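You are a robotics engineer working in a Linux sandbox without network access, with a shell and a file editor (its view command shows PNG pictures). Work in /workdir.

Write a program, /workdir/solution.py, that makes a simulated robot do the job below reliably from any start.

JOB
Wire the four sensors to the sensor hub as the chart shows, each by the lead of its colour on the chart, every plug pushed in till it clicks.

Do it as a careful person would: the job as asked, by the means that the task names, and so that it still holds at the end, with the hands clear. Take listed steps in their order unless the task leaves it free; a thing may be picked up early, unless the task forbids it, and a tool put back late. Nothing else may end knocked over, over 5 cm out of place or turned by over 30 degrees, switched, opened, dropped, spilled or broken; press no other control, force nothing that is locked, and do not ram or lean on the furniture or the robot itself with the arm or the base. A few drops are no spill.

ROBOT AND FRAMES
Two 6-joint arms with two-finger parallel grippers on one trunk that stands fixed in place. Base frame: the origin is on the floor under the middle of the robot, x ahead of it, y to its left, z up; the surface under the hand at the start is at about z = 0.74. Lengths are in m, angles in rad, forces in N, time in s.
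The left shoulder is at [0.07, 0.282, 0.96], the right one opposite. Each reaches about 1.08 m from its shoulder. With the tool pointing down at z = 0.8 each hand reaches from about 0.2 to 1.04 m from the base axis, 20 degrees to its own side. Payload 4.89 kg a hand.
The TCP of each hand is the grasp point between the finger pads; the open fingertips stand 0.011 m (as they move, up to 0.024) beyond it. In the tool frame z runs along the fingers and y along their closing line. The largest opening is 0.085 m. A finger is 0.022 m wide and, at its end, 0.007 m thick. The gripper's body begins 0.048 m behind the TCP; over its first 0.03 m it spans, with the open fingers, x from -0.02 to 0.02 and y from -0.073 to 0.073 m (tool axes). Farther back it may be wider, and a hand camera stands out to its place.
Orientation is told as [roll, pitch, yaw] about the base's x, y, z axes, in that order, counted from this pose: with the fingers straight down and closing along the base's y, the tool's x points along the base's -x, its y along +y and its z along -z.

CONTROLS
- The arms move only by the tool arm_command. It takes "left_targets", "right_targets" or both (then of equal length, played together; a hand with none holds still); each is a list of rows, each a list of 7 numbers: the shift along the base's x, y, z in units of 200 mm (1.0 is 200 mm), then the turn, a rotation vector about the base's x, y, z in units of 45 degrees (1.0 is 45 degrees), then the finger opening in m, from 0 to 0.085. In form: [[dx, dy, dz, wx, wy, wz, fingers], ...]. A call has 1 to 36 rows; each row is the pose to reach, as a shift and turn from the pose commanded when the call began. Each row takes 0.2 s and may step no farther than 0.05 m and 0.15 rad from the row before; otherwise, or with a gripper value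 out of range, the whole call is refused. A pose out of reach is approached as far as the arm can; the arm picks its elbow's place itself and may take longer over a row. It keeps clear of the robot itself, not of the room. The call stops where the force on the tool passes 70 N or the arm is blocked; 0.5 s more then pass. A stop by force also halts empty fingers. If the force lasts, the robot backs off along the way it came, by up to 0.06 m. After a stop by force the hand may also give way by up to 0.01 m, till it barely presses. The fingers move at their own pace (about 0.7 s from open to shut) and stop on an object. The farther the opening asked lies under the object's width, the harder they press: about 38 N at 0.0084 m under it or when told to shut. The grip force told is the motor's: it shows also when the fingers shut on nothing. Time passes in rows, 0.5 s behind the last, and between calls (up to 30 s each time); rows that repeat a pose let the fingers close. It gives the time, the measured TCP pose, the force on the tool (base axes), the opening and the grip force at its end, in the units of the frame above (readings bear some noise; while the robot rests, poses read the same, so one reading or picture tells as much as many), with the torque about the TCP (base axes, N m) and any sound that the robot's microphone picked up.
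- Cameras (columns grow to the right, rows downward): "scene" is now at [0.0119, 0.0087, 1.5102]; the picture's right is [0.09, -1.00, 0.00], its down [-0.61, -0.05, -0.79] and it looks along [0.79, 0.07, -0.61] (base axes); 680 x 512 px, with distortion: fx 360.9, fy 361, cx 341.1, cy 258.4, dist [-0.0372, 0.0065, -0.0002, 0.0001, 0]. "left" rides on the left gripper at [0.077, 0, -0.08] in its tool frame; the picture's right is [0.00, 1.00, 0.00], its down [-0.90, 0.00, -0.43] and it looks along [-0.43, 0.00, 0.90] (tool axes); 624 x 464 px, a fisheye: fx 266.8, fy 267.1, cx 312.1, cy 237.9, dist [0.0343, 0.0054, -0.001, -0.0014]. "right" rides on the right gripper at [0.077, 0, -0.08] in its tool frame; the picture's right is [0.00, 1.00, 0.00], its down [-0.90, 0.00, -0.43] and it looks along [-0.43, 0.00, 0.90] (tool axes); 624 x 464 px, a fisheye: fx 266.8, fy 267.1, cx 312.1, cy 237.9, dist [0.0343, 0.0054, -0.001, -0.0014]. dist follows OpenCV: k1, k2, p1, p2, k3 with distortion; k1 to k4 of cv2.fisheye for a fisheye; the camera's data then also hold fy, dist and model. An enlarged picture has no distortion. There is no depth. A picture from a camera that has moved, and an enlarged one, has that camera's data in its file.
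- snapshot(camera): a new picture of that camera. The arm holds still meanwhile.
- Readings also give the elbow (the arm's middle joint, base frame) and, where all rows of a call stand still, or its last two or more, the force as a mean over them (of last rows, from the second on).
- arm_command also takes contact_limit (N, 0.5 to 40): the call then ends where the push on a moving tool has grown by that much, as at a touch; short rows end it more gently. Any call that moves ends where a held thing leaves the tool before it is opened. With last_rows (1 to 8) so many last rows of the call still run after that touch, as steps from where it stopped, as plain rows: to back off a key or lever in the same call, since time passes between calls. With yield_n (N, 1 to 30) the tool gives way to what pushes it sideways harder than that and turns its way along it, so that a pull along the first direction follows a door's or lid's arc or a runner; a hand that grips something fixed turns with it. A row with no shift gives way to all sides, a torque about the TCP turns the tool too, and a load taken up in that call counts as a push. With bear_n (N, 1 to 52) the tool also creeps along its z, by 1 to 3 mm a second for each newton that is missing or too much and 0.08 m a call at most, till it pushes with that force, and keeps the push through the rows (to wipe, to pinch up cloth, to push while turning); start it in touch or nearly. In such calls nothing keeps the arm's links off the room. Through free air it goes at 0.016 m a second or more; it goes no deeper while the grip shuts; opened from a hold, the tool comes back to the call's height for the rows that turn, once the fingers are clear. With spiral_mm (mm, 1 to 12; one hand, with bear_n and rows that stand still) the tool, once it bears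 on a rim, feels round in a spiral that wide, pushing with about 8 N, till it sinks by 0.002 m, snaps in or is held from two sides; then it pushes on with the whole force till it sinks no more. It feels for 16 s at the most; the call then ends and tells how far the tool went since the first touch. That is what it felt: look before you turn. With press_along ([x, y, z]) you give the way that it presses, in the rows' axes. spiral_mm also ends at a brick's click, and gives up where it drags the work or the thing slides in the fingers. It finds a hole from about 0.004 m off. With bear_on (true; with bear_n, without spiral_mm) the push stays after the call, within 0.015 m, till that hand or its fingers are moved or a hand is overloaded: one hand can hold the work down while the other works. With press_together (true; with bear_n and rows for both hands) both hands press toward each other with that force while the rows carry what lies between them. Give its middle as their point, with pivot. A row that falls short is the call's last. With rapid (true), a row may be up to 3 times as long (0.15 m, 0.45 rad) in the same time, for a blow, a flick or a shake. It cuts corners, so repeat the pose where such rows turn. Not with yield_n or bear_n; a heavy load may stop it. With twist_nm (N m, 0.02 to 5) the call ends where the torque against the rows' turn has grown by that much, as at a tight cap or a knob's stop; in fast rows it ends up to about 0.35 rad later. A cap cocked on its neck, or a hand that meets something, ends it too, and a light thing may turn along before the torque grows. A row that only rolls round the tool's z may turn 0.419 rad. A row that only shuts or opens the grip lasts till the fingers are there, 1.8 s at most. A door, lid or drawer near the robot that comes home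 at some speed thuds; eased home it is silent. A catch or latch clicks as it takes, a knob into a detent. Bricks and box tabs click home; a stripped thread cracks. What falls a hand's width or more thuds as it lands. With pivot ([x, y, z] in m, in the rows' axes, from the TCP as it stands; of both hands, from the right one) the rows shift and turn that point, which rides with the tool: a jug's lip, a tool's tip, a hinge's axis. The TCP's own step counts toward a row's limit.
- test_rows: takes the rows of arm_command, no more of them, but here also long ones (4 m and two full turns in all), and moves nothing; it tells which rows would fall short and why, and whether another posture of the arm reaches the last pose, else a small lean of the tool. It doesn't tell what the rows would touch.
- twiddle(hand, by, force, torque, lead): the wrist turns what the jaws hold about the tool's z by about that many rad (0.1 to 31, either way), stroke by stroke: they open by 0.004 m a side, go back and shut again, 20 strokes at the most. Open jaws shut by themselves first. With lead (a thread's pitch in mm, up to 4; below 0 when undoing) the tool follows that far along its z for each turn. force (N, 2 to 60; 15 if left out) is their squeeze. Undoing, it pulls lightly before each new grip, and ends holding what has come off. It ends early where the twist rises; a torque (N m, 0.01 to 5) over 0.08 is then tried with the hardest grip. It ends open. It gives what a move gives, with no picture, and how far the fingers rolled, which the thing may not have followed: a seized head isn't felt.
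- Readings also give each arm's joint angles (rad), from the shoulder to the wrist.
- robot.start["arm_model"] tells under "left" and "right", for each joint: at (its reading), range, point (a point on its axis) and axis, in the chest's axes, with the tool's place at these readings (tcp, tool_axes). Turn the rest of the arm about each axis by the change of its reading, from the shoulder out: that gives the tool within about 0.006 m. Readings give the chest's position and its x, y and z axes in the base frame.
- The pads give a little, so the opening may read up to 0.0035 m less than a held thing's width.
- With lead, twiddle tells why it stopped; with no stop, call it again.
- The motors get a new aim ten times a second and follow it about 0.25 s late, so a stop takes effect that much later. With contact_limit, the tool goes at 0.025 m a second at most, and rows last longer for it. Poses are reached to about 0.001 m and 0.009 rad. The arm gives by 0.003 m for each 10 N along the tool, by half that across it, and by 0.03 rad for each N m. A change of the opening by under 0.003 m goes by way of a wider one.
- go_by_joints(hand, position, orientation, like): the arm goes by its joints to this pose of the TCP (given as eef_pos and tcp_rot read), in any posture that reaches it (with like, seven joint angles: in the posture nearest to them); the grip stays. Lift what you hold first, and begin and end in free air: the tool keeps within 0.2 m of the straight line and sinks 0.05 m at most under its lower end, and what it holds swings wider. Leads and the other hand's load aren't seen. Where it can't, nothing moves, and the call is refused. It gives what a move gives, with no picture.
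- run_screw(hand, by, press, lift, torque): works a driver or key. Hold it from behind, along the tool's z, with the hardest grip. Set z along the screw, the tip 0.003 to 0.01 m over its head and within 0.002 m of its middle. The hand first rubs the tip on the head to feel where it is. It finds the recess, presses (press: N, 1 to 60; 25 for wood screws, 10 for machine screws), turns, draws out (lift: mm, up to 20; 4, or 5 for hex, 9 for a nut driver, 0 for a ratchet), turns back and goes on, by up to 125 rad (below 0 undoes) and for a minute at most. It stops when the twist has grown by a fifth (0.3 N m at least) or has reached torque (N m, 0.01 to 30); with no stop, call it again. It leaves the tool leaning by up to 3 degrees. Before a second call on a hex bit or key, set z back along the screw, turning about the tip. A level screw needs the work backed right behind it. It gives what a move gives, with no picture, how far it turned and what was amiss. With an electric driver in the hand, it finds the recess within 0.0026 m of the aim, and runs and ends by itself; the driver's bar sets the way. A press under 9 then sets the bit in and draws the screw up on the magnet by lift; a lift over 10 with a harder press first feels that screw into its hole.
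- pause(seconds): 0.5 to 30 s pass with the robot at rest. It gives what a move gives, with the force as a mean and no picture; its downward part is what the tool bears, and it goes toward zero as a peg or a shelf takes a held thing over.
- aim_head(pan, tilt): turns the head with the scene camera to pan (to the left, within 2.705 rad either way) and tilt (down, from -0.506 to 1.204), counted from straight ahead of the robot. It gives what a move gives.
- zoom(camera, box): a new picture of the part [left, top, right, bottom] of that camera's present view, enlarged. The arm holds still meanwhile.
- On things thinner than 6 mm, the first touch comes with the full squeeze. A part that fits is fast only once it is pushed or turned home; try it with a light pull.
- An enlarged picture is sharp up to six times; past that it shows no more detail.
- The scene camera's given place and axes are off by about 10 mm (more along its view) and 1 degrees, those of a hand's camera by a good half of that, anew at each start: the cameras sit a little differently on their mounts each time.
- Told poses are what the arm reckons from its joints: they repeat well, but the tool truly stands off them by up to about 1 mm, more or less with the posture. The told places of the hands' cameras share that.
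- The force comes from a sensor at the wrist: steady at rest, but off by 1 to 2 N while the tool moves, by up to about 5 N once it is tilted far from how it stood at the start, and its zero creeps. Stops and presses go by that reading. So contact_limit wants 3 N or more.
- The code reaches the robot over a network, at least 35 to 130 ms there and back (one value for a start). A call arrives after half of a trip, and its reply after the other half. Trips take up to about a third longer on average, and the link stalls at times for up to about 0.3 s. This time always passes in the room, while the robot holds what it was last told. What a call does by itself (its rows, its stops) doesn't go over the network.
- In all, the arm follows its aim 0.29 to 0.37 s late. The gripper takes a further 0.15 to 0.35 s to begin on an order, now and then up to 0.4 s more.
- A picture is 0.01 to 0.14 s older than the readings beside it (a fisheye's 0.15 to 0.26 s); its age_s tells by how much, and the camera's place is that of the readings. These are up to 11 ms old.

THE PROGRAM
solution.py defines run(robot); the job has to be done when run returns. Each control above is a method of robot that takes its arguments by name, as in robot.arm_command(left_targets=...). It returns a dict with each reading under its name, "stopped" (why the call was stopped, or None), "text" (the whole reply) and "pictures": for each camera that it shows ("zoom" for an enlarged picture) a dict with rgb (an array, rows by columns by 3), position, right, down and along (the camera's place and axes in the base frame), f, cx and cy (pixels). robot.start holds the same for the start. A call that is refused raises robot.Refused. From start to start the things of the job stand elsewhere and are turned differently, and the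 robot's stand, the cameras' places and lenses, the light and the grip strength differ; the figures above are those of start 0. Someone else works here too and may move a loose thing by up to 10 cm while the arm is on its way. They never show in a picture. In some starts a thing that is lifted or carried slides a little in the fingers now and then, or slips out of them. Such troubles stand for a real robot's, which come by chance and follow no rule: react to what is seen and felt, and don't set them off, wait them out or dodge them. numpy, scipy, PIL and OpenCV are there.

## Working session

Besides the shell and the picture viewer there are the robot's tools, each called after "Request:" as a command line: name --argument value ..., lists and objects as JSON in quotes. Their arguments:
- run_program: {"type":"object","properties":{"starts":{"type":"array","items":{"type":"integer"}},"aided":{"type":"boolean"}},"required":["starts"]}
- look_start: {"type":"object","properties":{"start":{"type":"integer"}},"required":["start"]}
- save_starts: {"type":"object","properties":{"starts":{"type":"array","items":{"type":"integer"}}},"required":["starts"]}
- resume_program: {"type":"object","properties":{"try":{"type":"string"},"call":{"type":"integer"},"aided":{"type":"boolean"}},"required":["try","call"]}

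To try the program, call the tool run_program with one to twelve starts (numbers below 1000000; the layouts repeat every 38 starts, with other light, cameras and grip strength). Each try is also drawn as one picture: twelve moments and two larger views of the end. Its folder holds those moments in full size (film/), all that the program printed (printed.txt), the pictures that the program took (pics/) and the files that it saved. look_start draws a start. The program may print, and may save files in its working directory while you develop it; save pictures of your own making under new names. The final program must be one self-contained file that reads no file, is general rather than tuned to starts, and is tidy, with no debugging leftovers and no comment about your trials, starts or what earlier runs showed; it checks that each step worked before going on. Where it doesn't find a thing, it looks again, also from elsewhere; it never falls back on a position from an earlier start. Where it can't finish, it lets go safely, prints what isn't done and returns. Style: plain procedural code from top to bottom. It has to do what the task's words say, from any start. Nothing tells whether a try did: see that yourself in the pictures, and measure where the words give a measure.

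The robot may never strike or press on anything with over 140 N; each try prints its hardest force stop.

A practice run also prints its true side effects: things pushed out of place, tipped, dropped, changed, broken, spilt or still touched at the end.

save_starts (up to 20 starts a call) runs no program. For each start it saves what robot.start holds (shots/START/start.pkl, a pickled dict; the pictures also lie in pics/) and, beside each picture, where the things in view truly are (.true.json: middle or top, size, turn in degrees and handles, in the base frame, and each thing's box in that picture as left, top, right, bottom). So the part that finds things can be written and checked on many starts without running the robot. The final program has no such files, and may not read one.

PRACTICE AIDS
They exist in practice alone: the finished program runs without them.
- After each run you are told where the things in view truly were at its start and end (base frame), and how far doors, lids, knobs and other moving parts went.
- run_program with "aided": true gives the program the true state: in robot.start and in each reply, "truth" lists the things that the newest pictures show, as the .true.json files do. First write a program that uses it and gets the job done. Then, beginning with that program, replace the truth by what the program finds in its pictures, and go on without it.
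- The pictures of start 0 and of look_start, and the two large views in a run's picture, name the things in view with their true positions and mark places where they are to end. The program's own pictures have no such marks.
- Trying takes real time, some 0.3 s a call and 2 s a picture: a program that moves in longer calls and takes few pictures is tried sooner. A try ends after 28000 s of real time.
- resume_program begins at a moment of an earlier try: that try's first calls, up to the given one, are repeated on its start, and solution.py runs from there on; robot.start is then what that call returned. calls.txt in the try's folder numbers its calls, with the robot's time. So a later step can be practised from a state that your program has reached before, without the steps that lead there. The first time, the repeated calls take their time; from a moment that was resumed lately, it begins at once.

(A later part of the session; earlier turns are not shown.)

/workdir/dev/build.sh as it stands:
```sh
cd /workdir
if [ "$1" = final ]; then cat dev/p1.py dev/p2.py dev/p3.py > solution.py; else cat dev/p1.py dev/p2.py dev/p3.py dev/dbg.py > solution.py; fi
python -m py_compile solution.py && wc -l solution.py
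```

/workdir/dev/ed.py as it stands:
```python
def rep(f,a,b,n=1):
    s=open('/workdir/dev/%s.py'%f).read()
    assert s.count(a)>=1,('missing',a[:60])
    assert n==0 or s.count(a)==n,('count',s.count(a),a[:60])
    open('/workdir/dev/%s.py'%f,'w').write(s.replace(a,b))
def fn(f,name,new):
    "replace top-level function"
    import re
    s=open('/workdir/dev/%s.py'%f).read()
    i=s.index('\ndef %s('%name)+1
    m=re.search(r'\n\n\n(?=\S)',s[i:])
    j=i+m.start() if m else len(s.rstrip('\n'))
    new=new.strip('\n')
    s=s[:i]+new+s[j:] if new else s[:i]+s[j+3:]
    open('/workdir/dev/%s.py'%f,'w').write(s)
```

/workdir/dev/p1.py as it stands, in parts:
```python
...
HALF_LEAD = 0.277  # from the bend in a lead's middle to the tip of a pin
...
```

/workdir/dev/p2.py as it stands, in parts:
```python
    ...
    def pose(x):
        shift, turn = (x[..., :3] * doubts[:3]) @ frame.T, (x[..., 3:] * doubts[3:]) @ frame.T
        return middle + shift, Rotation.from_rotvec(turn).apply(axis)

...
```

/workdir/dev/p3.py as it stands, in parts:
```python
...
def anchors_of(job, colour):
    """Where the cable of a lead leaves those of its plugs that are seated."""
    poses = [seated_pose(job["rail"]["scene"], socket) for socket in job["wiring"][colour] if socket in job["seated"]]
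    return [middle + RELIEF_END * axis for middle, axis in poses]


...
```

```bash
cd /workdir && sed -n 1040,1460p solution.py; awk 'length>130 {print FILENAME": "FNR": "length}' solution.py
```

```text
    costs[wanted] = 0.8 * (room_in(job, wanted, [other for other in others if is_astray(job, other)]) < LANE_ROOM)
    for lane in sorted(costs, key=costs.get):
        stages = carrying_path(job, hand, lead, grasp, lane)
        if stages:
            return costs[lane], stages
    return np.inf, None


def choose_cable_grasp(job, hand, lead, choices, leads, lane):
    """The best grasp of a cable, or the best with the hand turned round if that gets nearer to the lane; and its cost."""
    first = best_grasp(choices, hand)
    if lane is None or not np.isfinite(first["cost"]):
        return first["cost"], first
    turned = best_grasp([grasp for grasp in choices if grasp["axes"][:, 0] @ first["axes"][:, 0] < 0], hand)
    return min([(grasp["cost"] + 10 * min(choose_lane(job, hand, lead, grasp, leads, lane)[0], 2.0), grasp)
                for grasp in (first, turned) if np.isfinite(grasp["cost"])], key=lambda option: option[0])


def is_loose(job, colour):
    return len(open_sockets(job, colour)) == 2


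def between_sockets(job, colour):
    return np.mean([SOCKETS[socket] for socket in job["wiring"][colour]])


def lane_for(job, colour):
    """Where a lead should lie to be wired: between its sockets, or beside the rail if other cables hang there first."""
    middle = between_sockets(job, colour)
    low, high = sorted(SOCKETS[socket] for socket in job["wiring"][colour])
    earlier = [socket for other in COLOURS if abs(between_sockets(job, other)) > abs(middle) for socket in job["wiring"][other]]
    return SIDE_LANE * np.sign(middle) if any(low < SOCKETS[socket] < high for socket in [*earlier, *job["seated"]]) else middle


def choose_carry(job, leads):
    """The next lead to carry and the lane for it, or None when all lie ready on the side of their sockets.

    Leads that are neither covered nor kept from their lane go first.  One that has to change sides waits beside the
    rail till the other side is clear."""
    lanes = {colour: lane_of(job, lead) for colour, lead in leads.items()
             if is_loose(job, colour) and lead["plugs"] and len(lead["places"]) and job["carries"].count(colour) < MOST_CARRIES}
    strays = [colour for colour in lanes if is_astray(job, leads[colour])]
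    unready = [colour for colour, y in lanes.items() if colour in strays or y * lane_for(job, colour) < 0]
    carries = []
    for colour in unready:
        lane = lane_for(job, colour)
        waits = abs(lane) < RAIL_END and any(lanes[other] * lane > 0 for other in strays if other != colour)
        side = np.sign(lanes[colour] if waits else lane)
        neighbours = [other for other, y in lanes.items() if y * side > 0 and other != colour]
        followers = [leads[other] for other in neighbours if other in strays]
        if any(lanes[other] * side > INNER_LANE for other in neighbours) and (waits or abs(lane) > RAIL_END):
            lane = side * (INNER_LANE if waits else FRONT_LANE)
        elif waits or abs(lane) > RAIL_END:
            lane = side * (OUTER_LANE if followers else SIDE_LANE)
        if colour in strays or not waits:
            covered = sum(other in unready for other in leads[colour]["under"])
            carries.append((covered, room_in(job, lane, followers) < LANE_ROOM, waits, len(followers), colour, lane))
    return (leads[min(carries)[-2]], min(carries)[-1]) if carries else None


def choose_resting_pose(job, hand, plug, grasp, plugs, socket):
    """The tool pose that lays a held lead down with its plug in the clear, in reach of a hand that serves the socket."""
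    rail = job["rail"]["scene"]
    limp = grasp["length"] < RELIEF_END
    turns = (0.0,) if limp else (0.0, -0.5, 0.5, -1.0, 1.0, -1.6, 1.6)
    x, y, turn = np.array([*itertools.product(np.arange(-0.155, -0.07, 0.015), np.arange(-0.5, 0.51, 0.02), turns)]).T
    middles = from_rail(rail, np.stack([x, y, 0 * x + LYING_Z - SOCKET_HEIGHT], -1))
    axes = tool_axes(heading_of(plug["axis"]) + turn, LEAN)
    others = [other for other in plugs if np.linalg.norm(other["middle"] - plug["middle"]) > 0.012]
    positions, cost = np.zeros_like(middles), np.zeros(len(x))
    for picture, part in zip(job["views"], (y > 0.21, np.abs(y) <= 0.21, y < -0.21)):
        points, _, radii, _ = spine_of(dict(plug, picture=picture), rail)
        clutter = clutter_image(picture, plug["colour"], points, radii)
        positions[part], cost[part] = rate_grasps(job, rail, picture, clutter, others, middles[part], axes[part],
                                                  BARREL_RADIUS, 0.04)
    shift = np.linalg.norm(middles - plug["middle"], axis=1)
    for seated in job["seated"]:
        cost += np.clip(1.5 - np.abs(y - SOCKETS[seated]) / 0.05, 0, 1) * np.clip((x + 0.17) / 0.04, 0, 1.5)
    cost += 6 * shift + 2.0 * (shift < 0.035)
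    cost += 0.3 * np.abs(turn) + 0.3 * np.abs(wrap(heading_of(plug["axis"]) + turn - rail[3]))
    for k in np.argsort(cost):
        spin = Rotation.from_euler("z", turn[k]).as_matrix()
        pose = middles[k] + spin @ (grasp["position"] - plug["middle"]), spin @ grasp["axes"]
        pose[0][2] = grasp["position"][2] - max(grasp["point"][2] - table_height(rail) - LYING_Z - 0.002, 0)
        spare = [positions[k] - 0.04 * SIDE[taker] * np.array([0, 1, 0]) for taker in SIDE]
        taut = any(np.linalg.norm(pose[0] - anchor) > 1.5 * HALF_LEAD + grasp["length"] for anchor in anchors_of(job, plug["colour"]))
        if (not taut and to_rail(rail, pose[0])[0] > TABLE_FRONT + 0.025 and in_reach(hand, *pose)
                and fixture_clearance(job, rail, pose[0] + gripper_points(0.03) @ pose[1].T) > 0.005
                and any(in_reach(taker, place, axes[k]) for taker, place in zip(SIDE, spare) if lean_for(job, taker, socket))):
            return pose
    return grasp["position"], grasp["axes"]


# ---------------------------------------------------------------------------------------------------- handling

def look_from_above(job, hand, point, radius):
    """Bring the hand's camera over a point of the table.  Gives its picture, or None where it cannot get there."""
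    rail = job["rail"][hand]
    now = heading_of(-hand_pose(job, hand)[1][:, 0])
    for elevation, turn in itertools.product((1.5, 1.3, 1.1), (0.0, -0.8, 0.8, -1.6, 1.6, 2.4)):
        position, axes = camera_pose(point, now + SIDE[hand] * turn, 1.55 - elevation, elevation, 0.25)
        body = position + gripper_points(WIDE_OPEN) @ axes.T
        if in_reach(hand, position, axes) and fixture_clearance(job, rail, body) > 0.012:
            if move(job, hand, [(position, axes)], WIDE_OPEN, rest=2):
                return look(job, hand, point + radius * direction(np.arange(8) * np.pi / 4))
    return None


def search_for_plugs(job, lead):
    """Look for a lead's plugs from above with the hands' cameras, first where its cable shows.  Gives those found."""
    spots = from_rail(job["rail"]["scene"], [[-0.11, y, -SOCKET_HEIGHT] for y in np.linspace(-0.5, 0.5, 6)])
    distances = np.linalg.norm(spots[:, None] - lead["places"], axis=2).min(1, initial=1.0)
    for spot in spots[np.argsort(distances)][:3 if len(lead["places"]) else None]:
        hand = "left" if spot[1] > 0 else "right"
        picture = look_from_above(job, hand, spot, 0.17)
        plugs = loose_plugs(job, [picture], job["rail"][hand], spot, (0.16, 0.16)) if picture else []
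        park(job, hand)
        if any(plug["colour"] == lead["colour"] for plug in plugs):
            return [plug for plug in plugs if plug["colour"] == lead["colour"]]
    return []


def look_closely(job, hand, plug, plugs, socket):
    """Measure a plug with the hand's camera.  Gives it, all loose plugs and the best grasp for it, or None."""
    rail = job["rail"][hand]
    for _ in range(3):
        picture, expected = look_from_above(job, hand, plug["middle"], 0.13), plug["middle"]
        near = loose_plugs(job, [picture], rail, expected, (0.12, 0.12)) if picture else []
        same = [other for other in near if other["colour"] == plug["colour"]]
        if not same:
            return None
        plug = min(same, key=lambda other: np.linalg.norm(other["middle"] - expected))
        if np.linalg.norm(plug["middle"] - expected) < 0.04:
            break
    doubts = np.array([0.003, 0.003, 0.0015, 0.06, 0.06, 0.1])
    plug["middle"], plug["axis"], _ = fit_plug(picture, plug["colour"], plug["middle"], plug["axis"], doubts)
    plugs = near + [other for other in plugs if np.abs(other["middle"] - expected).max() > 0.11]
    grasp = grasp_for(job, rail, hand, plug, plugs, socket)
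    return (plug, plugs, grasp) if np.isfinite(grasp["cost"]) else None


def grip(job, hand, opening):
    """Shut or open the fingers where the hand stands.  Gives the opening that they reach."""
    take_note(job, job["robot"].arm_command(**{hand + "_targets": [[0.0] * 6 + [opening]]}))
    return job["now"][hand + "_opening"]


def withdraw(job, hand, opening):
    """Let go and draw the fingers back along their length."""
    grip(job, hand, opening)
    position, axes = hand_pose(job, hand)
    move(job, hand, [(position - 0.03 * axes[:, 2], axes), (position - 0.09 * axes[:, 2], axes)], opening, step=0.025, rest=1)


def take(job, hand, grasp):
    """Go down around the lead till the fingertips touch, and shut.  Tells whether the fingers hold what they should."""
    position, axes, opening = grasp["position"], grasp["axes"], grasp["opening"]
    if not move(job, hand, [hover_pose(grasp), (position - 0.02 * axes[:, 2], axes)], opening, step=0.025, rest=1):
        return False
    move(job, hand, [(position + 0.003 * axes[:, 2], axes)], opening, step=0.004, contact_limit=3.5)
    short = (position - hand_pose(job, hand)[0]) @ axes[:, 2]
    thin = grasp["length"] < RELIEF_END
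    if short > (0.007 if thin else 0.0055):
        return False
    move(job, hand, [(position - (short + (0.0004 if thin else 0.0012)) * axes[:, 2], axes)], opening)
    low, high = (0.001, 0.01) if thin else (0.0135, 0.017) if grasp["proper"] else (0.004, 0.018)
    return low < grip(job, hand, SHUT) < high


def holds(job, hand):
    return job["now"][hand + "_opening"] > 0.012


def measure_held(job, hand, colour, held, also=()):
    """Look at the plug in the fingers.  Gives the picture, and the plug's middle and axis in the tool's frame or None."""
    position, axes = hand_pose(job, hand)
    middle, axis = position + axes @ held[0], axes @ held[1]
    frame = [middle + length * axis + side * axes[:, 1] for length in (-0.035, 0.035) for side in (-0.018, 0.018)]
    picture = look(job, hand, [*frame, *also])
    doubts = np.array([0.0025, 0.0008, 0.002, 0.02, 0.1, 0.02])
    middle, axis, fit = fit_plug(picture, colour, middle, axis, doubts, axes, held=True)
    return picture, (((middle - position) @ axes, axis @ axes) if fit > 0.45 else None)


def pose_for(rail, held, pin):
    """The tool pose that holds the plug square to the sockets with the tip of its pin at `pin`."""
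    axes = tool_axes(rail[3], np.clip(np.arctan2(held[1][2], -held[1][0]), 0.1, 0.7))
    return pin - axes @ (held[0] + PIN_END * held[1]), axes


def push_home(job, hand, rail, search):
    """Press the held plug along the sockets' axis, feeling for the hole if asked to.  Tells whether it clicked."""
    before = len(job["sounds"])
    options = {"spiral_mm": 5.0} if search else {}
    take_note(job, job["robot"].arm_command(**{hand + "_targets": [[0.0] * 6 + [SHUT]] * 7}, bear_n=22.0,
                                            press_along=direction(rail[3]).tolist(), **options))
    return job["sounds"][before:][-1:] == ["snap"]


def plug_in(job, hand, plug, socket):
    """Carry the held plug to its socket and push it in till it clicks.  Tells whether it did."""
    rail = job["rail"][hand]
    inward, hole = direction(rail[3]), socket_place(rail, socket)
    position, axes = hand_pose(job, hand)
    held = (plug["middle"] - position) @ axes * [1, 0, 1], unit(plug["axis"] @ axes * [1, 0, 1])
    way = [(position - HOVER * axes[:, 2], axes), pose_for(rail, held, hole - 0.042 * inward + 0.06 * UP)]
    if not (move(job, hand, way, SHUT, step=0.025) and holds(job, hand)):
        return False
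    for attempt in range(4):
        if not (move(job, hand, [pose_for(rail, held, hole - 0.03 * inward)], SHUT, step=0.02, rest=2) and holds(job, hand)):
            return False
        picture, held = measure_held(job, hand, plug["colour"], held, [hole + 0.014 * UP])
        if held is None:
            return False
        pixel = find_circle(picture, rail, hole, HOLE_RADIUS, 0.003)
        aim = hole if pixel is None else on_plane(picture, pixel, hole, inward)
        if not move(job, hand, [pose_for(rail, held, aim - gap * inward) for gap in (0.02, 0.003)], SHUT, step=0.01, rest=1):
            return False
        if push_home(job, hand, rail, search=attempt % 2 == 1):
            return True
        position, axes = hand_pose(job, hand)
        move(job, hand, [(position - 0.015 * inward, axes)], SHUT, step=0.005)
    return False


def lay_down(job, hand, pose, lift):
    """Carry what the hand holds to a pose on the table, `lift` above it on the way, and let go."""
    position, axes = hand_pose(job, hand)
    way = [(position - 0.004 * axes[:, 2], axes), (pose[0] + (lift + 0.004) * UP, pose[1])]
    move(job, hand, way, SHUT, **({"step": 0.004, "contact_limit": 5.0} if job["seated"] else {"step": 0.015}))
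    position, axes = hand_pose(job, hand)
    move(job, hand, [(np.r_[position[:2], pose[0][2] + 0.001], axes)], SHUT, step=0.005, contact_limit=4.0)
    withdraw(job, hand, 0.026)


def draw_in(job, hand, lead, grasp):
    """Drag a lead by its cable to the middle of the table, when its bend hangs over the edge or a part is covered."""
    rail = job["rail"][hand]
    point, end = to_rail(rail, [grasp["point"], np.mean(anchors_of(job, lead["colour"]) or ends_of(job, lead), axis=0)])
    length = np.linalg.norm(point - end) + (0.05 if is_loose(job, lead["colour"]) else -0.02)
    outward = np.sign(point[1] - end[1]) if abs(end[1]) < RAIL_END else -np.sign(end[1])
    goal = np.array([-0.12, end[1] + outward * np.sqrt(max(length ** 2 - (end[0] + 0.12) ** 2, 0)), 0.006 - SOCKET_HEIGHT])
    goal[1] = np.clip(goal[1], -OUTER_LANE, OUTER_LANE)
    spin = Rotation.from_euler("z", heading_of(goal - end) - heading_of(point - end)).as_matrix()
    pose = reaching(hand, from_rail(rail, goal), spin @ grasp["axes"])
    if pose and take(job, hand, grasp):
        lay_down(job, hand, pose, 0.04)
    elif pose:
        withdraw(job, hand, grasp["opening"])


def hangs_off(job, lead):
    """Whether the free end of a half-wired lead has gone over the table's front edge."""
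    nearest = to_rail(job["rail"]["scene"], lead["places"])[:, 0].min(initial=0.0)
    return not lead["plugs"] and not is_loose(job, lead["colour"]) and nearest < TABLE_FRONT - 0.07


def haul_up(job, lead):
    """Take a half-wired lead where it hangs off the table, swing it up over its socket and lay it down to one side."""
    rail, anchor = job["rail"]["scene"], anchors_of(job, lead["colour"])[0]
    x, y, _ = to_rail(rail, lead["places"]).T
    edge = from_rail(rail, [TABLE_FRONT, y[np.argmin(np.abs(x - TABLE_FRONT))], -SOCKET_HEIGHT])
    axes = tool_axes(rail[3], 0.9)
    position = edge - 0.01 * direction(rail[3]) - 0.05 * UP - FINGERTIP * axes[:, 2]
    hover = position - 0.04 * direction(rail[3]) + 0.1 * UP
    hand = max(SIDE, key=lambda hand: in_reach(hand, position, axes) + in_reach(hand, hover, axes) + SIDE[hand] * edge[1])
    turns = np.sign(to_rail(rail, anchor)[1]) * np.array([0.0, 0.0, 0.6, 1.1, 1.2, 1.2])
    arc = direction(rail[3] + np.pi + turns, [0.3, 0.8, 1.35, 0.9, 0.4, -0.1]) * np.linalg.norm(edge - anchor)
    way = [reaching(hand, anchor + offset, tool_axes(rail[3], lean)) for offset, lean in zip(arc, (0.5, 0.3, 0, 0, 0, 0))]
    if not all(way):
        return
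    if (move(job, hand, [(hover, axes), (position - 0.03 * direction(rail[3]), axes)], WIDE_OPEN, step=0.025, rest=1)
            and move(job, hand, [(position, axes)], WIDE_OPEN, step=0.004, contact_limit=5.0)
            and 0.001 < grip(job, hand, SHUT) < 0.006):
        move(job, hand, [(position + 0.06 * UP, axes), *way], SHUT, step=0.012, smooth=True)
    withdraw(job, hand, RELEASE_OPEN)


def follow(job, hand, stages):
    """Take a held cable through some stages of its way.  Tells whether it is still held."""
    for path, step in stages:
        move(job, hand, path, SHUT, step=step, smooth=True)
        if job["now"][hand + "_opening"] < 0.001:
            return False
    return True


def carry_lead(job, hand, lead, leads, lane):
    """Take a loose lead by its bend, lift it clear and lay it along a lane.  Tells whether it was laid.

    Without a lane, or where the bend cannot be taken, the lead is only drawn in."""
    rail = job["rail"][hand]
    plugs = [plug for other in leads.values() for plug in other["plugs"]]
    bend = bend_of(job, lead, lead["places"])
    picture = look_from_above(job, hand, bend, 0.13)
    choices = cable_grasps(job, rail, picture, lead, plugs, bend) if picture else []
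    cost, grasp = choose_cable_grasp(job, hand, lead, choices, leads, lane)
    if not np.isfinite(cost):
        return False
    job["setbacks"].append((lead["colour"], grasp["point"]))
    leeway = 0.01 * job["carries"].count(lead["colour"])
    if lane is None or grasp["offset"] > (0.04 if abs(lane) > FRONT_LANE else 0.02) + leeway:
        draw_in(job, hand, lead, grasp)
        return False
    stages = choose_lane(job, hand, lead, grasp, leads, lane)[1]
    if stages is None:
        return False
    laid = take(job, hand, grasp) and follow(job, hand, stages[:2])
    if laid and is_tangled(job, lead, grasp):
        stages = choose_lane(job, hand, lead, grasp, survey(job), lane)[1]
    laid = laid and follow(job, hand, stages[2:])
    withdraw(job, hand, grasp["opening"])
    return laid


def hand_for_carry(job, lead, leads, lane):
    """The hand that can take a lead by its bend and bring it nearest to a lane."""
    bend = bend_of(job, lead, lead["places"])
    choices = cable_grasps(job, job["rail"]["scene"], best_view(job["views"], bend), lead, [], bend)
    costs = {hand: choose_cable_grasp(job, hand, lead, choices, leads, lane)[0] for hand in SIDE}
    return min(SIDE, key=lambda hand: min(costs[hand], 50) - SIDE[hand] * bend[1])


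def wire_one_plug(job, plugs, plug, hand, socket):
    """Take a plug and seat it, or first move it to where it can be taken properly."""
    seen = look_closely(job, hand, plug, plugs, socket)
    job["setbacks"].append((plug["colour"], plug["middle"]))
    if seen is None:
        return
    plug, plugs, grasp = seen
    resting = choose_resting_pose(job, hand, plug, grasp, plugs, socket)
    if not take(job, hand, grasp):
        withdraw(job, hand, grasp["opening"])
    elif not grasp["proper"]:
        lay_down(job, hand, resting, 0.006)
    elif plug_in(job, hand, plug, socket):
        job["seated"].add(socket)
        withdraw(job, hand, RELEASE_OPEN)
    elif holds(job, hand):
        lay_down(job, hand, resting, 0.05)
    else:
        withdraw(job, hand, RELEASE_OPEN)


def press_again(job, socket):
    """Take hold of a seated plug whose cable may have been pulled, and push it home once more."""
    hand = min(SIDE, key=lambda hand: (lean_for(job, hand, socket) or 2.0) - SIDE[hand] * SOCKETS[socket])
    rail = job["rail"][hand]
    axes = tool_axes(rail[3], lean_for(job, hand, socket))
    position = seated_pose(rail, socket)[0] - 0.002 * direction(rail[3]) - 0.018 * axes[:, 2]
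    if (move(job, hand, [(position - gap * axes[:, 2], axes) for gap in (HOVER, 0.02)], RELEASE_OPEN, step=0.025, rest=1)
            and move(job, hand, [(position, axes)], RELEASE_OPEN, step=0.004, contact_limit=3.5)
            and 0.0135 < grip(job, hand, SHUT) < 0.017):
        push_home(job, hand, rail, search=False)
    withdraw(job, hand, RELEASE_OPEN)


def do_next_step(job, leads, pending):
    """Carry a lead to its lane, or seat one plug, or bring a plug that cannot be found or taken into the open."""
    carry = choose_carry(job, leads) if all(is_loose(job, colour) for colour in pending) else None
    lead, lane = carry or (leads[pending[0]], None)
    if not carry and not hangs_off(job, lead):
        lead["plugs"] = lead["plugs"] or search_for_plugs(job, lead)
        plugs = [plug for other in leads.values() for plug in other["plugs"]]
        step = choose_plug(job, lead, plugs)
        if step:
            wire_one_plug(job, plugs, *step)
            return
    if len(lead["places"]) == 0 or len(ends_of(job, lead)) == 0 or job["carries"].count(lead["colour"]) > MOST_CARRIES + 2:
        job["given up"].add(lead["colour"])
        return
    job["carries"].append(lead["colour"])
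    if hangs_off(job, lead):
        haul_up(job, lead)
    elif carry_lead(job, hand_for_carry(job, lead, leads, lane), lead, leads, lane):
        job["laid"][lead["colour"]] = lane


def run(robot):
    views = robot.start["pictures"]
    job = {"robot": robot, "now": robot.start, "sounds": [], "rail": {}, "seated": set(), "setbacks": [], "laid": {},
           "carries": [], "given up": set(), "fix": {camera: np.zeros(6) for camera in views},
           "cast": {camera: colour_cast(view["rgb"], colour_cast(view["rgb"])) for camera, view in views.items()}}
    for hand in SIDE:
        park(job, hand)
    job["wiring"] = find_rail_and_chart(job)
    if job["wiring"] is None:
        print("Not done: nothing is wired, because the hub or the chart could not be made out.")
        return
    if not all([calibrate_hand(job, hand) for hand in SIDE]):
        print("Not done: nothing is wired, because a hand's camera could not make out the sockets.")
        return
    rail = (job["rail"]["left"] + job["rail"]["right"]) / 2
    job["rail"]["scene"], job["fix"]["scene"], _ = fit_rail(job["head sightings"], rail, [1e-4] * 4, [0.008, 0.012])

    strained = set()  # seated plugs whose cables may have been pulled since they clicked
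    for _ in range(MOST_STEPS):
        leads = survey(job)
        seated, job["sounds"] = set(job["seated"]), []
        strained &= seated
        pending = [colour for colour in COLOURS if open_sockets(job, colour) and colour not in job["given up"]]
        pending.sort(key=lambda colour: (is_loose(job, colour), -abs(between_sockets(job, colour))))
        if pending:
            do_next_step(job, leads, pending)
            if job["seated"] <= seated or "pop" in job["sounds"]:
                strained |= seated
        elif strained:
            press_again(job, strained.pop())
        else:
            break
        for hand in SIDE:
            park(job, hand)

    for colour in COLOURS:
        for socket in open_sockets(job, colour):
            print("Not done: the %s lead is not plugged into %s." % (colour, socket))
solution.py: 1125: 134
```

```bash
cd /workdir && python - <<'E'
import sys
sys.path.insert(0,'dev')
from ed import rep
rep('p3','''        taut = any(np.linalg.norm(pose[0] - anchor) > 1.5 * HALF_LEAD + grasp["length"] for anchor in anchors_of(job, plug["colour"]))
''','''        taut = any(np.linalg.norm(pose[0] - anchor) > 1.5 * HALF_LEAD + grasp["length"]
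                   for anchor in anchors_of(job, plug["colour"]))
''')
E
tail -c 60 dev/p1.py | od -c | tail -4; head -c 40 dev/p2.py | od -c | head -2; tail -c 20 dev/p2.py | od -c; head -c 20 dev/p3.py | od -c
```

```text
0000020   l  \n                   p   a   r   k   (   j   o   b   ,    
0000040   h   a   n   d   )  \n                   r   e   t   u   r   n
0000060       g   o   o   d       >   =       3  \n  \n
0000074
0000000  \n  \n   #       -   -   -   -   -   -   -   -   -   -   -   -
0000020   -   -   -   -   -   -   -   -   -   -   -   -   -   -   -   -
0000000   s   s   e   s   (   x   )   )       <       0   .   0   0   0
0000020   5   )   )  \n
0000024
0000000  \n  \n   #       -   -   -   -   -   -   -   -   -   -   -   -
0000020   -   -   -   -
0000024
```

```bash
cd /workdir && python - <<'E'
s=open('dev/p1.py').read().rstrip('\n')+'\n'
open('dev/p1.py','w').write(s)
E
sh dev/build.sh final && awk 'length>130' solution.py | wc -l && python - <<'E'
import ast,re
src=open('/workdir/solution.py').read()
t=ast.parse(src)
names=[n.id for n in ast.walk(t) if isinstance(n,ast.Name) and isinstance(n.ctx,ast.Load)]
from collections import Counter
c=Counter(names)
for n in t.body:
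    if isinstance(n,ast.FunctionDef):
        if c[n.name]==0 and n.name!='run': print('unused fn',n.name)
        loads={m.id for m in ast.walk(n) if isinstance(m,ast.Name) and isinstance(m.ctx,ast.Load)}
        stores={m.id for m in ast.walk(n) if isinstance(m,ast.Name) and isinstance(m.ctx,ast.Store)}|{a.arg for a in n.args.args}
        u=stores-loads-{'_'}
        if u: print(n.name,u)
    elif isinstance(n,ast.Assign):
        for m in ast.walk(n):
            if isinstance(m,ast.Name) and isinstance(m.ctx,ast.Store) and c[m.id]==0: print('unused const',m.id)
print(re.findall(r'open\(|imwrite|truth|dbg|\n\n\n\n',src))
E
cp solution.py old/solution_043_final.py
```

```text
1455 solution.py
0
[]
```

Request:
run_program --starts '[2012,2013,2014,2015,2016,2017,2018,2019,2020,2021,2022,2023]'

```text
start 2012: the program ran to its end; ended at 607 s after 261 calls; force stops 0; side effects: none; picture: runs/043_start2012/film.png
truly, at the start (base frame, m): yellow lead middle [0.63, -0.266, 0.743]; yellow plug middle [0.604, -0.112, 0.748], turned 20.0 degrees; yellow plug middle [0.651, -0.128, 0.748], turned 1.0 degrees; green lead middle [0.656, 0.125, 0.743]; green plug middle [0.614, -0.025, 0.748], turned 172.0 degrees; green plug middle [0.661, -0.015, 0.748], turned 172.0 degrees; red lead middle [0.77, -0.264, 0.743]; red plug middle [0.741, -0.127, 0.748], turned -156.0 degrees; red plug middle [0.766, -0.116, 0.748], turned 18.0 degrees; blue lead middle [0.763, 0.28, 0.743]; blue plug middle [0.742, 0.126, 0.748], turned -180.0 degrees; blue plug middle [0.788, 0.142, 0.748], turned 0.0 degrees
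truly, at the end (base frame, m): yellow lead middle [0.676, 0.161, 0.765]; yellow plug middle [0.799, 0.309, 0.794], turned -108.0 degrees; yellow plug middle [0.8, 0.018, 0.793], turned 95.0 degrees; green lead middle [0.689, 0.067, 0.771]; green plug middle [0.799, 0.195, 0.794], turned -75.0 degrees; green plug middle [0.799, -0.054, 0.794], turned 75.0 degrees; red lead middle [0.692, -0.067, 0.771]; red plug middle [0.799, -0.195, 0.794], turned 157.0 degrees; red plug middle [0.8, 0.054, 0.793], turned -105.0 degrees; blue lead middle [0.665, -0.196, 0.765]; blue plug middle [0.799, -0.31, 0.794], turned 35.0 degrees; blue plug middle [0.799, -0.09, 0.794], turned 64.0 degrees

start 2013: the program ran to its end; ended at 679 s after 298 calls; force stops 0; side effects: none; picture: runs/043_start2013/film.png
truly, at the start (base frame, m): yellow lead middle [0.686, -0.151, 0.744]; yellow plug middle [0.63, -0.006, 0.748], turned -167.0 degrees; yellow plug middle [0.679, -0.012, 0.748], turned -167.0 degrees; green lead middle [0.695, 0.23, 0.744]; green plug middle [0.619, 0.091, 0.748], turned 160.0 degrees; green plug middle [0.667, 0.095, 0.748], turned 160.0 degrees; red lead middle [0.721, -0.304, 0.743]; red plug middle [0.745, -0.151, 0.748], turned -90.0 degrees; red plug middle [0.784, -0.179, 0.748], turned -15.0 degrees; blue lead middle [0.747, 0.268, 0.744]; blue plug middle [0.753, 0.107, 0.748], turned 10.0 degrees; blue plug middle [0.795, 0.143, 0.748], turned -179.0 degrees
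truly, at the end (base frame, m): yellow lead middle [0.676, 0.167, 0.768]; yellow plug middle [0.799, 0.018, 0.793], turned -89.0 degrees; yellow plug middle [0.799, 0.31, 0.794], turned -13.0 degrees; green lead middle [0.689, 0.066, 0.772]; green plug middle [0.799, 0.195, 0.794], turned -50.0 degrees; green plug middle [0.799, -0.054, 0.794], turned 73.0 degrees; red lead middle [0.691, -0.066, 0.772]; red plug middle [0.799, -0.195, 0.794], turned -179.0 degrees; red plug middle [0.8, 0.054, 0.793], turned 101.0 degrees; blue lead middle [0.665, -0.197, 0.765]; blue plug middle [0.799, -0.31, 0.794], turned 46.0 degrees; blue plug middle [0.799, -0.09, 0.793], turned 78.0 degrees

start 2014: the program ran to its end; ended at 596 s after 263 calls; force stops 0; side effects: none; picture: runs/043_start2014/film.png
truly, at the start (base frame, m): yellow lead middle [0.647, -0.268, 0.743]; yellow plug middle [0.61, -0.117, 0.748], turned 24.0 degrees; yellow plug middle [0.658, -0.129, 0.748], turned 6.0 degrees; green lead middle [0.638, 0.184, 0.743]; green plug middle [0.621, 0.03, 0.748], turned 179.0 degrees; green plug middle [0.667, 0.046, 0.748], turned 3.0 degrees; red lead middle [0.739, -0.173, 0.743]; red plug middle [0.671, -0.033, 0.748], turned 19.0 degrees; red plug middle [0.72, -0.034, 0.748], turned 19.0 degrees; blue lead middle [0.7, 0.28, 0.743]; blue plug middle [0.725, 0.126, 0.748], turned -166.0 degrees; blue plug middle [0.763, 0.155, 0.748], turned 18.0 degrees; wiring chart middle [1.022, 0.13, 0.903], turned -91.0 degrees
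truly, at the end (base frame, m): yellow lead middle [0.676, 0.161, 0.765]; yellow plug middle [0.799, 0.309, 0.794], turned -109.0 degrees; yellow plug middle [0.8, 0.018, 0.793], turned 95.0 degrees; green lead middle [0.688, 0.066, 0.772]; green plug middle [0.8, 0.195, 0.794], turned -47.0 degrees; green plug middle [0.799, -0.054, 0.794], turned 46.0 degrees; red lead middle [0.69, -0.068, 0.771]; red plug middle [0.8, -0.195, 0.793], turned -97.0 degrees; red plug middle [0.799, 0.054, 0.794], turned 106.0 degrees; blue lead middle [0.665, -0.197, 0.765]; blue plug middle [0.799, -0.31, 0.794], turned -64.0 degrees; blue plug middle [0.799, -0.091, 0.794], turned 75.0 degrees

start 2015: the program ran to its end; ended at 635 s after 277 calls; force stops 0; side effects: none; picture: runs/043_start2015/film.png
truly, at the start (base frame, m): yellow lead middle [0.625, -0.046, 0.728]; yellow plug middle [0.651, 0.105, 0.748], turned -22.0 degrees; yellow plug middle [0.691, 0.072, 0.748], turned -22.0 degrees; green lead middle [0.664, 0.422, 0.743]; green plug middle [0.688, 0.268, 0.748], turned -163.0 degrees; green plug middle [0.727, 0.297, 0.748], turned -164.0 degrees; red lead middle [0.811, -0.133, 0.743]; red plug middle [0.777, 0.019, 0.748], turned 5.0 degrees; red plug middle [0.824, 0.007, 0.748], turned 5.0 degrees; blue lead middle [0.763, 0.334, 0.743]; blue plug middle [0.751, 0.179, 0.748], turned -176.0 degrees; blue plug middle [0.796, 0.198, 0.748], turned 4.0 degrees
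truly, at the end (base frame, m): yellow lead middle [0.726, 0.262, 0.765]; yellow plug middle [0.85, 0.41, 0.793], turned -152.0 degrees; yellow plug middle [0.85, 0.118, 0.793], turned 106.0 degrees; green lead middle [0.739, 0.166, 0.771]; green plug middle [0.849, 0.295, 0.794], turned -49.0 degrees; green plug middle [0.85, 0.046, 0.794], turned 73.0 degrees; red lead middle [0.741, 0.033, 0.77]; red plug middle [0.85, -0.095, 0.793], turned -113.0 degrees; red plug middle [0.85, 0.154, 0.793], turned 93.0 degrees; blue lead middle [0.715, -0.096, 0.764]; blue plug middle [0.85, -0.21, 0.793], turned 17.0 degrees; blue plug middle [0.85, 0.01, 0.793], turned 92.0 degrees

start 2016: the program ran to its end; ended at 630 s after 275 calls; force stops 0; side effects: none; picture: runs/043_start2016/film.png
truly, at the start (base frame, m): yellow lead middle [0.679, -0.224, 0.743]; yellow plug middle [0.699, -0.07, 0.748], turned 3.0 degrees; yellow plug middle [0.739, -0.098, 0.748], turned -16.0 degrees; green lead middle [0.619, 0.206, 0.722]; green plug middle [0.654, 0.059, 0.748], turned -156.0 degrees; green plug middle [0.691, 0.094, 0.748], turned -151.0 degrees; red lead middle [0.806, -0.116, 0.743]; red plug middle [0.784, 0.035, 0.748], turned -175.0 degrees; red plug middle [0.831, 0.024, 0.748], turned 7.0 degrees; blue lead middle [0.827, 0.248, 0.743]; blue plug middle [0.789, 0.11, 0.748], turned 153.0 degrees; blue plug middle [0.837, 0.103, 0.748], turned -26.0 degrees
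truly, at the end (base frame, m): yellow lead middle [0.726, 0.211, 0.765]; yellow plug middle [0.85, 0.359, 0.794], turned -99.0 degrees; yellow plug middle [0.85, 0.068, 0.794], turned 97.0 degrees; green lead middle [0.739, 0.117, 0.771]; green plug middle [0.849, 0.245, 0.794], turned -64.0 degrees; green plug middle [0.849, -0.004, 0.794], turned 59.0 degrees; red lead middle [0.741, -0.018, 0.77]; red plug middle [0.849, -0.145, 0.794], turned -115.0 degrees; red plug middle [0.849, 0.104, 0.793], turned 94.0 degrees; blue lead middle [0.717, -0.166, 0.766]; blue plug middle [0.848, -0.26, 0.794], turned -59.0 degrees; blue plug middle [0.849, -0.04, 0.794], turned 76.0 degrees

start 2017: the program ran to its end; ended at 612 s after 267 calls; force stops 0; side effects: none; picture: runs/043_start2017/film.png
truly, at the start (base frame, m): yellow lead middle [0.641, -0.153, 0.744]; yellow plug middle [0.621, 0.001, 0.748], turned -20.0 degrees; yellow plug middle [0.671, -0.016, 0.748], turned -165.0 degrees; green lead middle [0.656, 0.297, 0.744]; green plug middle [0.615, 0.147, 0.748], turned 174.0 degrees; green plug middle [0.661, 0.156, 0.748], turned 176.0 degrees; red lead middle [0.638, -0.073, 0.743]; red plug middle [0.662, 0.081, 0.748], turned -10.0 degrees; red plug middle [0.701, 0.052, 0.748], turned 161.0 degrees; blue lead middle [0.695, 0.302, 0.745]; blue plug middle [0.747, 0.161, 0.748], turned 22.0 degrees; blue plug middle [0.784, 0.188, 0.748], turned 33.0 degrees
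truly, at the end (base frame, m): yellow lead middle [0.676, 0.261, 0.764]; yellow plug middle [0.8, 0.41, 0.793], turned -94.0 degrees; yellow plug middle [0.799, 0.118, 0.794], turned 111.0 degrees; green lead middle [0.689, 0.168, 0.772]; green plug middle [0.799, 0.295, 0.794], turned -42.0 degrees; green plug middle [0.799, 0.046, 0.794], turned 41.0 degrees; red lead middle [0.691, 0.033, 0.771]; red plug middle [0.8, -0.095, 0.793], turned -125.0 degrees; red plug middle [0.8, 0.154, 0.794], turned 103.0 degrees; blue lead middle [0.665, -0.096, 0.765]; blue plug middle [0.799, -0.21, 0.793], turned -35.0 degrees; blue plug middle [0.8, 0.01, 0.793], turned 79.0 degrees

start 2018: the program ran to its end; ended at 599 s after 267 calls; force stops 0; side effects: none; picture: runs/043_start2018/film.png
truly, at the start (base frame, m): yellow lead middle [0.697, -0.326, 0.743]; yellow plug middle [0.673, -0.171, 0.748], turned -175.0 degrees; yellow plug middle [0.709, -0.19, 0.748], turned 3.0 degrees; green lead middle [0.716, 0.119, 0.744]; green plug middle [0.659, -0.015, 0.748], turned 177.0 degrees; green plug middle [0.709, -0.03, 0.748], turned 171.0 degrees; red lead middle [0.766, -0.345, 0.744]; red plug middle [0.79, -0.192, 0.748], turned 162.0 degrees; red plug middle [0.828, -0.219, 0.748], turned 164.0 degrees; blue lead middle [0.747, 0.121, 0.745]; blue plug middle [0.764, -0.031, 0.748], turned -167.0 degrees; blue plug middle [0.801, -0.01, 0.748], turned -167.0 degrees
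truly, at the end (base frame, m): yellow lead middle [0.726, 0.061, 0.765]; yellow plug middle [0.85, 0.21, 0.793], turned -115.0 degrees; yellow plug middle [0.849, -0.082, 0.794], turned 103.0 degrees; green lead middle [0.739, -0.032, 0.772]; green plug middle [0.849, 0.095, 0.794], turned -39.0 degrees; green plug middle [0.85, -0.154, 0.793], turned 86.0 degrees; red lead middle [0.74, -0.167, 0.771]; red plug middle [0.849, -0.295, 0.794], turned 179.0 degrees; red plug middle [0.849, -0.046, 0.794], turned 145.0 degrees; blue lead middle [0.715, -0.295, 0.765]; blue plug middle [0.849, -0.41, 0.794], turned -68.0 degrees; blue plug middle [0.849, -0.19, 0.794], turned -55.0 degrees

start 2019: the program ran to its end; ended at 611 s after 261 calls; force stops 0; side effects: none; picture: runs/043_start2019/film.png
truly, at the start (base frame, m): yellow lead middle [0.633, -0.205, 0.743]; yellow plug middle [0.61, -0.051, 0.748], turned 19.0 degrees; yellow plug middle [0.656, -0.067, 0.748], turned 1.0 degrees; green lead middle [0.627, 0.221, 0.743]; green plug middle [0.617, 0.065, 0.748], turned -176.0 degrees; green plug middle [0.662, 0.085, 0.748], turned -176.0 degrees; red lead middle [0.76, -0.145, 0.743]; red plug middle [0.702, -0.007, 0.748], turned -155.0 degrees; red plug middle [0.75, -0.001, 0.748], turned 27.0 degrees; blue lead middle [0.756, 0.224, 0.743]; blue plug middle [0.705, 0.08, 0.748], turned 162.0 degrees; blue plug middle [0.754, 0.081, 0.748], turned -18.0 degrees
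truly, at the end (base frame, m): yellow lead middle [0.676, 0.161, 0.765]; yellow plug middle [0.799, 0.309, 0.794], turned -119.0 degrees; yellow plug middle [0.8, 0.018, 0.793], turned 99.0 degrees; green lead middle [0.688, 0.065, 0.772]; green plug middle [0.799, 0.195, 0.794], turned 82.0 degrees; green plug middle [0.799, -0.054, 0.794], turned 37.0 degrees; red lead middle [0.691, -0.071, 0.771]; red plug middle [0.8, -0.195, 0.793], turned -101.0 degrees; red plug middle [0.799, 0.054, 0.794], turned 110.0 degrees; blue lead middle [0.665, -0.204, 0.764]; blue plug middle [0.799, -0.31, 0.794], turned -43.0 degrees; blue plug middle [0.799, -0.09, 0.793], turned 84.0 degrees

start 2020: the program ran to its end; ended at 578 s after 264 calls; force stops 0; side effects: none; picture: runs/043_start2020/film.png
truly, at the start (base frame, m): yellow lead middle [0.668, -0.183, 0.744]; yellow plug middle [0.607, -0.038, 0.748], turned 15.0 degrees; yellow plug middle [0.653, -0.046, 0.748], turned 9.0 degrees; green lead middle [0.672, 0.312, 0.743]; green plug middle [0.627, 0.163, 0.748], turned 171.0 degrees; green plug middle [0.675, 0.171, 0.748], turned 171.0 degrees; red lead middle [0.7, -0.211, 0.745]; red plug middle [0.752, -0.069, 0.748], turned -28.0 degrees; red plug middle [0.781, -0.093, 0.748], turned -27.0 degrees; blue lead middle [0.763, 0.223, 0.743]; blue plug middle [0.709, 0.083, 0.748], turned 157.0 degrees; blue plug middle [0.758, 0.08, 0.748], turned -23.0 degrees
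truly, at the end (base frame, m): yellow lead middle [0.676, 0.211, 0.764]; yellow plug middle [0.8, 0.36, 0.793], turned -92.0 degrees; yellow plug middle [0.8, 0.068, 0.793], turned 87.0 degrees; green lead middle [0.689, 0.117, 0.771]; green plug middle [0.8, 0.245, 0.793], turned 81.0 degrees; green plug middle [0.8, -0.004, 0.793], turned 77.0 degrees; red lead middle [0.691, -0.017, 0.77]; red plug middle [0.799, -0.145, 0.793], turned -128.0 degrees; red plug middle [0.8, 0.104, 0.793], turned 159.0 degrees; blue lead middle [0.665, -0.155, 0.765]; blue plug middle [0.799, -0.26, 0.793], turned 60.0 degrees; blue plug middle [0.799, -0.04, 0.794], turned 69.0 degrees

start 2021: the program ran to its end; ended at 610 s after 264 calls; force stops 0; side effects: none; picture: runs/043_start2021/film.png
truly, at the start (base frame, m): yellow lead middle [0.647, -0.303, 0.745]; yellow plug middle [0.636, -0.149, 0.748], turned -14.0 degrees; yellow plug middle [0.684, -0.168, 0.748], turned -152.0 degrees; green lead middle [0.619, 0.075, 0.743]; green plug middle [0.629, -0.085, 0.748], turned 7.0 degrees; green plug middle [0.672, -0.05, 0.748], turned 14.0 degrees; red lead middle [0.678, -0.308, 0.744]; red plug middle [0.728, -0.162, 0.748], turned 155.0 degrees; red plug middle [0.762, -0.195, 0.748], turned 156.0 degrees; blue lead middle [0.738, 0.109, 0.743]; blue plug middle [0.749, -0.044, 0.748], turned -171.0 degrees; blue plug middle [0.79, -0.024, 0.748], turned 17.0 degrees
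truly, at the end (base frame, m): yellow lead middle [0.676, 0.061, 0.765]; yellow plug middle [0.8, 0.21, 0.793], turned -102.0 degrees; yellow plug middle [0.8, -0.082, 0.793], turned 101.0 degrees; green lead middle [0.689, -0.033, 0.772]; green plug middle [0.799, 0.095, 0.794], turned -60.0 degrees; green plug middle [0.799, -0.154, 0.794], turned 60.0 degrees; red lead middle [0.691, -0.168, 0.771]; red plug middle [0.799, -0.295, 0.794], turned -113.0 degrees; red plug middle [0.8, -0.046, 0.794], turned 109.0 degrees; blue lead middle [0.665, -0.297, 0.765]; blue plug middle [0.799, -0.41, 0.794], turned 63.0 degrees; blue plug middle [0.799, -0.19, 0.794], turned 75.0 degrees

start 2022: the program ran to its end; ended at 589 s after 263 calls; force stops 0; side effects: none; picture: runs/043_start2022/film.png
truly, at the start (base frame, m): yellow lead middle [0.64, -0.332, 0.743]; yellow plug middle [0.627, -0.177, 0.748], turned 15.0 degrees; yellow plug middle [0.672, -0.196, 0.748], turned -3.0 degrees; green lead middle [0.651, 0.241, 0.743]; green plug middle [0.605, 0.088, 0.748], turned 172.0 degrees; green plug middle [0.674, 0.102, 0.748], turned -102.0 degrees; red lead middle [0.768, -0.289, 0.743]; red plug middle [0.717, -0.151, 0.748], turned -154.0 degrees; red plug middle [0.766, -0.145, 0.748], turned 26.0 degrees; blue lead middle [0.675, 0.077, 0.743]; blue plug middle [0.705, -0.075, 0.748], turned -162.0 degrees; blue plug middle [0.743, -0.046, 0.748], turned 18.0 degrees
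truly, at the end (base frame, m): yellow lead middle [0.676, 0.111, 0.765]; yellow plug middle [0.8, 0.26, 0.793], turned -104.0 degrees; yellow plug middle [0.799, -0.032, 0.794], turned 103.0 degrees; green lead middle [0.689, 0.016, 0.772]; green plug middle [0.799, 0.145, 0.794], turned -40.0 degrees; green plug middle [0.799, -0.104, 0.794], turned 64.0 degrees; red lead middle [0.69, -0.122, 0.771]; red plug middle [0.799, -0.245, 0.793], turned 174.0 degrees; red plug middle [0.799, 0.004, 0.794], turned 112.0 degrees; blue lead middle [0.665, -0.246, 0.765]; blue plug middle [0.799, -0.36, 0.793], turned 13.0 degrees; blue plug middle [0.799, -0.14, 0.794], turned 84.0 degrees

start 2023: the program ran to its end; ended at 603 s after 268 calls; force stops 0; side effects: none; picture: runs/043_start2023/film.png
truly, at the start (base frame, m): yellow lead middle [0.7, -0.193, 0.743]; yellow plug middle [0.628, -0.055, 0.748], turned 24.0 degrees; yellow plug middle [0.677, -0.056, 0.748], turned 17.0 degrees; green lead middle [0.721, 0.322, 0.743]; green plug middle [0.638, 0.19, 0.748], turned 156.0 degrees; green plug middle [0.687, 0.186, 0.748], turned 156.0 degrees; red lead middle [0.77, -0.302, 0.744]; red plug middle [0.767, -0.148, 0.748], turned 177.0 degrees; red plug middle [0.792, -0.165, 0.748], turned 178.0 degrees; blue lead middle [0.72, 0.212, 0.744]; blue plug middle [0.737, 0.055, 0.748], turned -147.0 degrees; blue plug middle [0.767, 0.094, 0.748], turned 34.0 degrees
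truly, at the end (base frame, m): yellow lead middle [0.676, 0.161, 0.764]; yellow plug middle [0.8, 0.31, 0.793], turned -104.0 degrees; yellow plug middle [0.8, 0.018, 0.793], turned 93.0 degrees; green lead middle [0.689, 0.068, 0.771]; green plug middle [0.8, 0.195, 0.794], turned -31.0 degrees; green plug middle [0.8, -0.054, 0.794], turned 69.0 degrees; red lead middle [0.691, -0.068, 0.77]; red plug middle [0.799, -0.195, 0.794], turned -98.0 degrees; red plug middle [0.8, 0.054, 0.793], turned 92.0 degrees; blue lead middle [0.669, -0.18, 0.764]; blue plug middle [0.799, -0.31, 0.793], turned 33.0 degrees; blue plug middle [0.799, -0.09, 0.793], turned 61.0 degrees
```

```bash
cd /workdir && for d in runs/043_start20*; do echo -n "$d printed: $(wc -c < $d/printed.txt) ; "; done; echo; ls runs/043_start2016 runs/043_start2016/film; ls runs/043_start2016/pics | tail -30; tail -60 runs/043_start2016/calls.txt | cut -c1-220
```

```text
runs/043_start2012 printed: 0 ; runs/043_start2013 printed: 0 ; runs/043_start2014 printed: 0 ; runs/043_start2015 printed: 0 ; runs/043_start2016 printed: 0 ; runs/043_start2017 printed: 0 ; runs/043_start2018 printed: 0 ; runs/043_start2019 printed: 0 ; runs/043_start2020 printed: 0 ; runs/043_start2021 printed: 0 ; runs/043_start2022 printed: 0 ; runs/043_start2023 printed: 0 ; 
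runs/043_start2016:
calls.txt
film
film.png
pics
printed.txt
solution.py

runs/043_start2016/film:
00_0s.png
01_21s.png
02_49s.png
03_80s.png
04_113s.png
05_154s.png
06_203s.png
07_265s.png
08_337s.png
09_418s.png
10_518s.png
11_630s.png
264_zoom.json
264_zoom.png
272_zoom.json
272_zoom.png
278_zoom.json
278_zoom.png
279_zoom.json
279_zoom.png
280_zoom.json
280_zoom.png
282_zoom.json
282_zoom.png
290_zoom.json
290_zoom.png
296_zoom.json
296_zoom.png
297_zoom.json
297_zoom.png
298_zoom.json
298_zoom.png
300_zoom.json
300_zoom.png
309_zoom.json
309_zoom.png
315_zoom.json
315_zoom.png
316_zoom.json
316_zoom.png
317_zoom.json
317_zoom.png
216 518.4 s arm_command
217 520.5 s arm_command
218 522.2 s arm_command
219 524.1 s arm_command
220 527.8 s arm_command
221 527.9 s zoom
222 528.1 s zoom
223 528.2 s zoom
224 533.5 s arm_command
225 533.6 s zoom
226 537.1 s arm_command
227 539.1 s arm_command
228 540.0 s arm_command
229 541.5 s arm_command
230 547.8 s arm_command
231 549.7 s arm_command
232 549.8 s zoom
233 551.6 s arm_command
234 553.7 s arm_command
235 555.4 s arm_command
236 557.3 s arm_command
237 561.9 s arm_command
238 562.0 s zoom
239 562.2 s zoom
240 562.4 s zoom
241 568.4 s arm_command
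242 568.5 s zoom
243 573.5 s arm_command
244 575.5 s arm_command
245 576.4 s arm_command
246 577.9 s arm_command
247 582.2 s arm_command
248 584.1 s arm_command
249 584.2 s zoom
250 585.9 s arm_command
251 588.0 s arm_command
252 589.7 s arm_command
253 591.6 s arm_command
254 594.9 s arm_command
255 595.0 s zoom
256 595.2 s zoom
257 595.4 s zoom
258 600.1 s arm_command
259 600.2 s zoom
260 603.8 s arm_command
261 605.8 s arm_command
262 606.7 s arm_command
263 608.2 s arm_command
264 614.3 s arm_command
265 615.4 s arm_command
266 617.3 s arm_command
267 617.4 s zoom
268 619.1 s arm_command
269 621.2 s arm_command
270 622.9 s arm_command
271 624.8 s arm_command
272 629.0 s arm_command
273 629.1 s zoom
274 629.3 s zoom
275 629.5 s zoom
```

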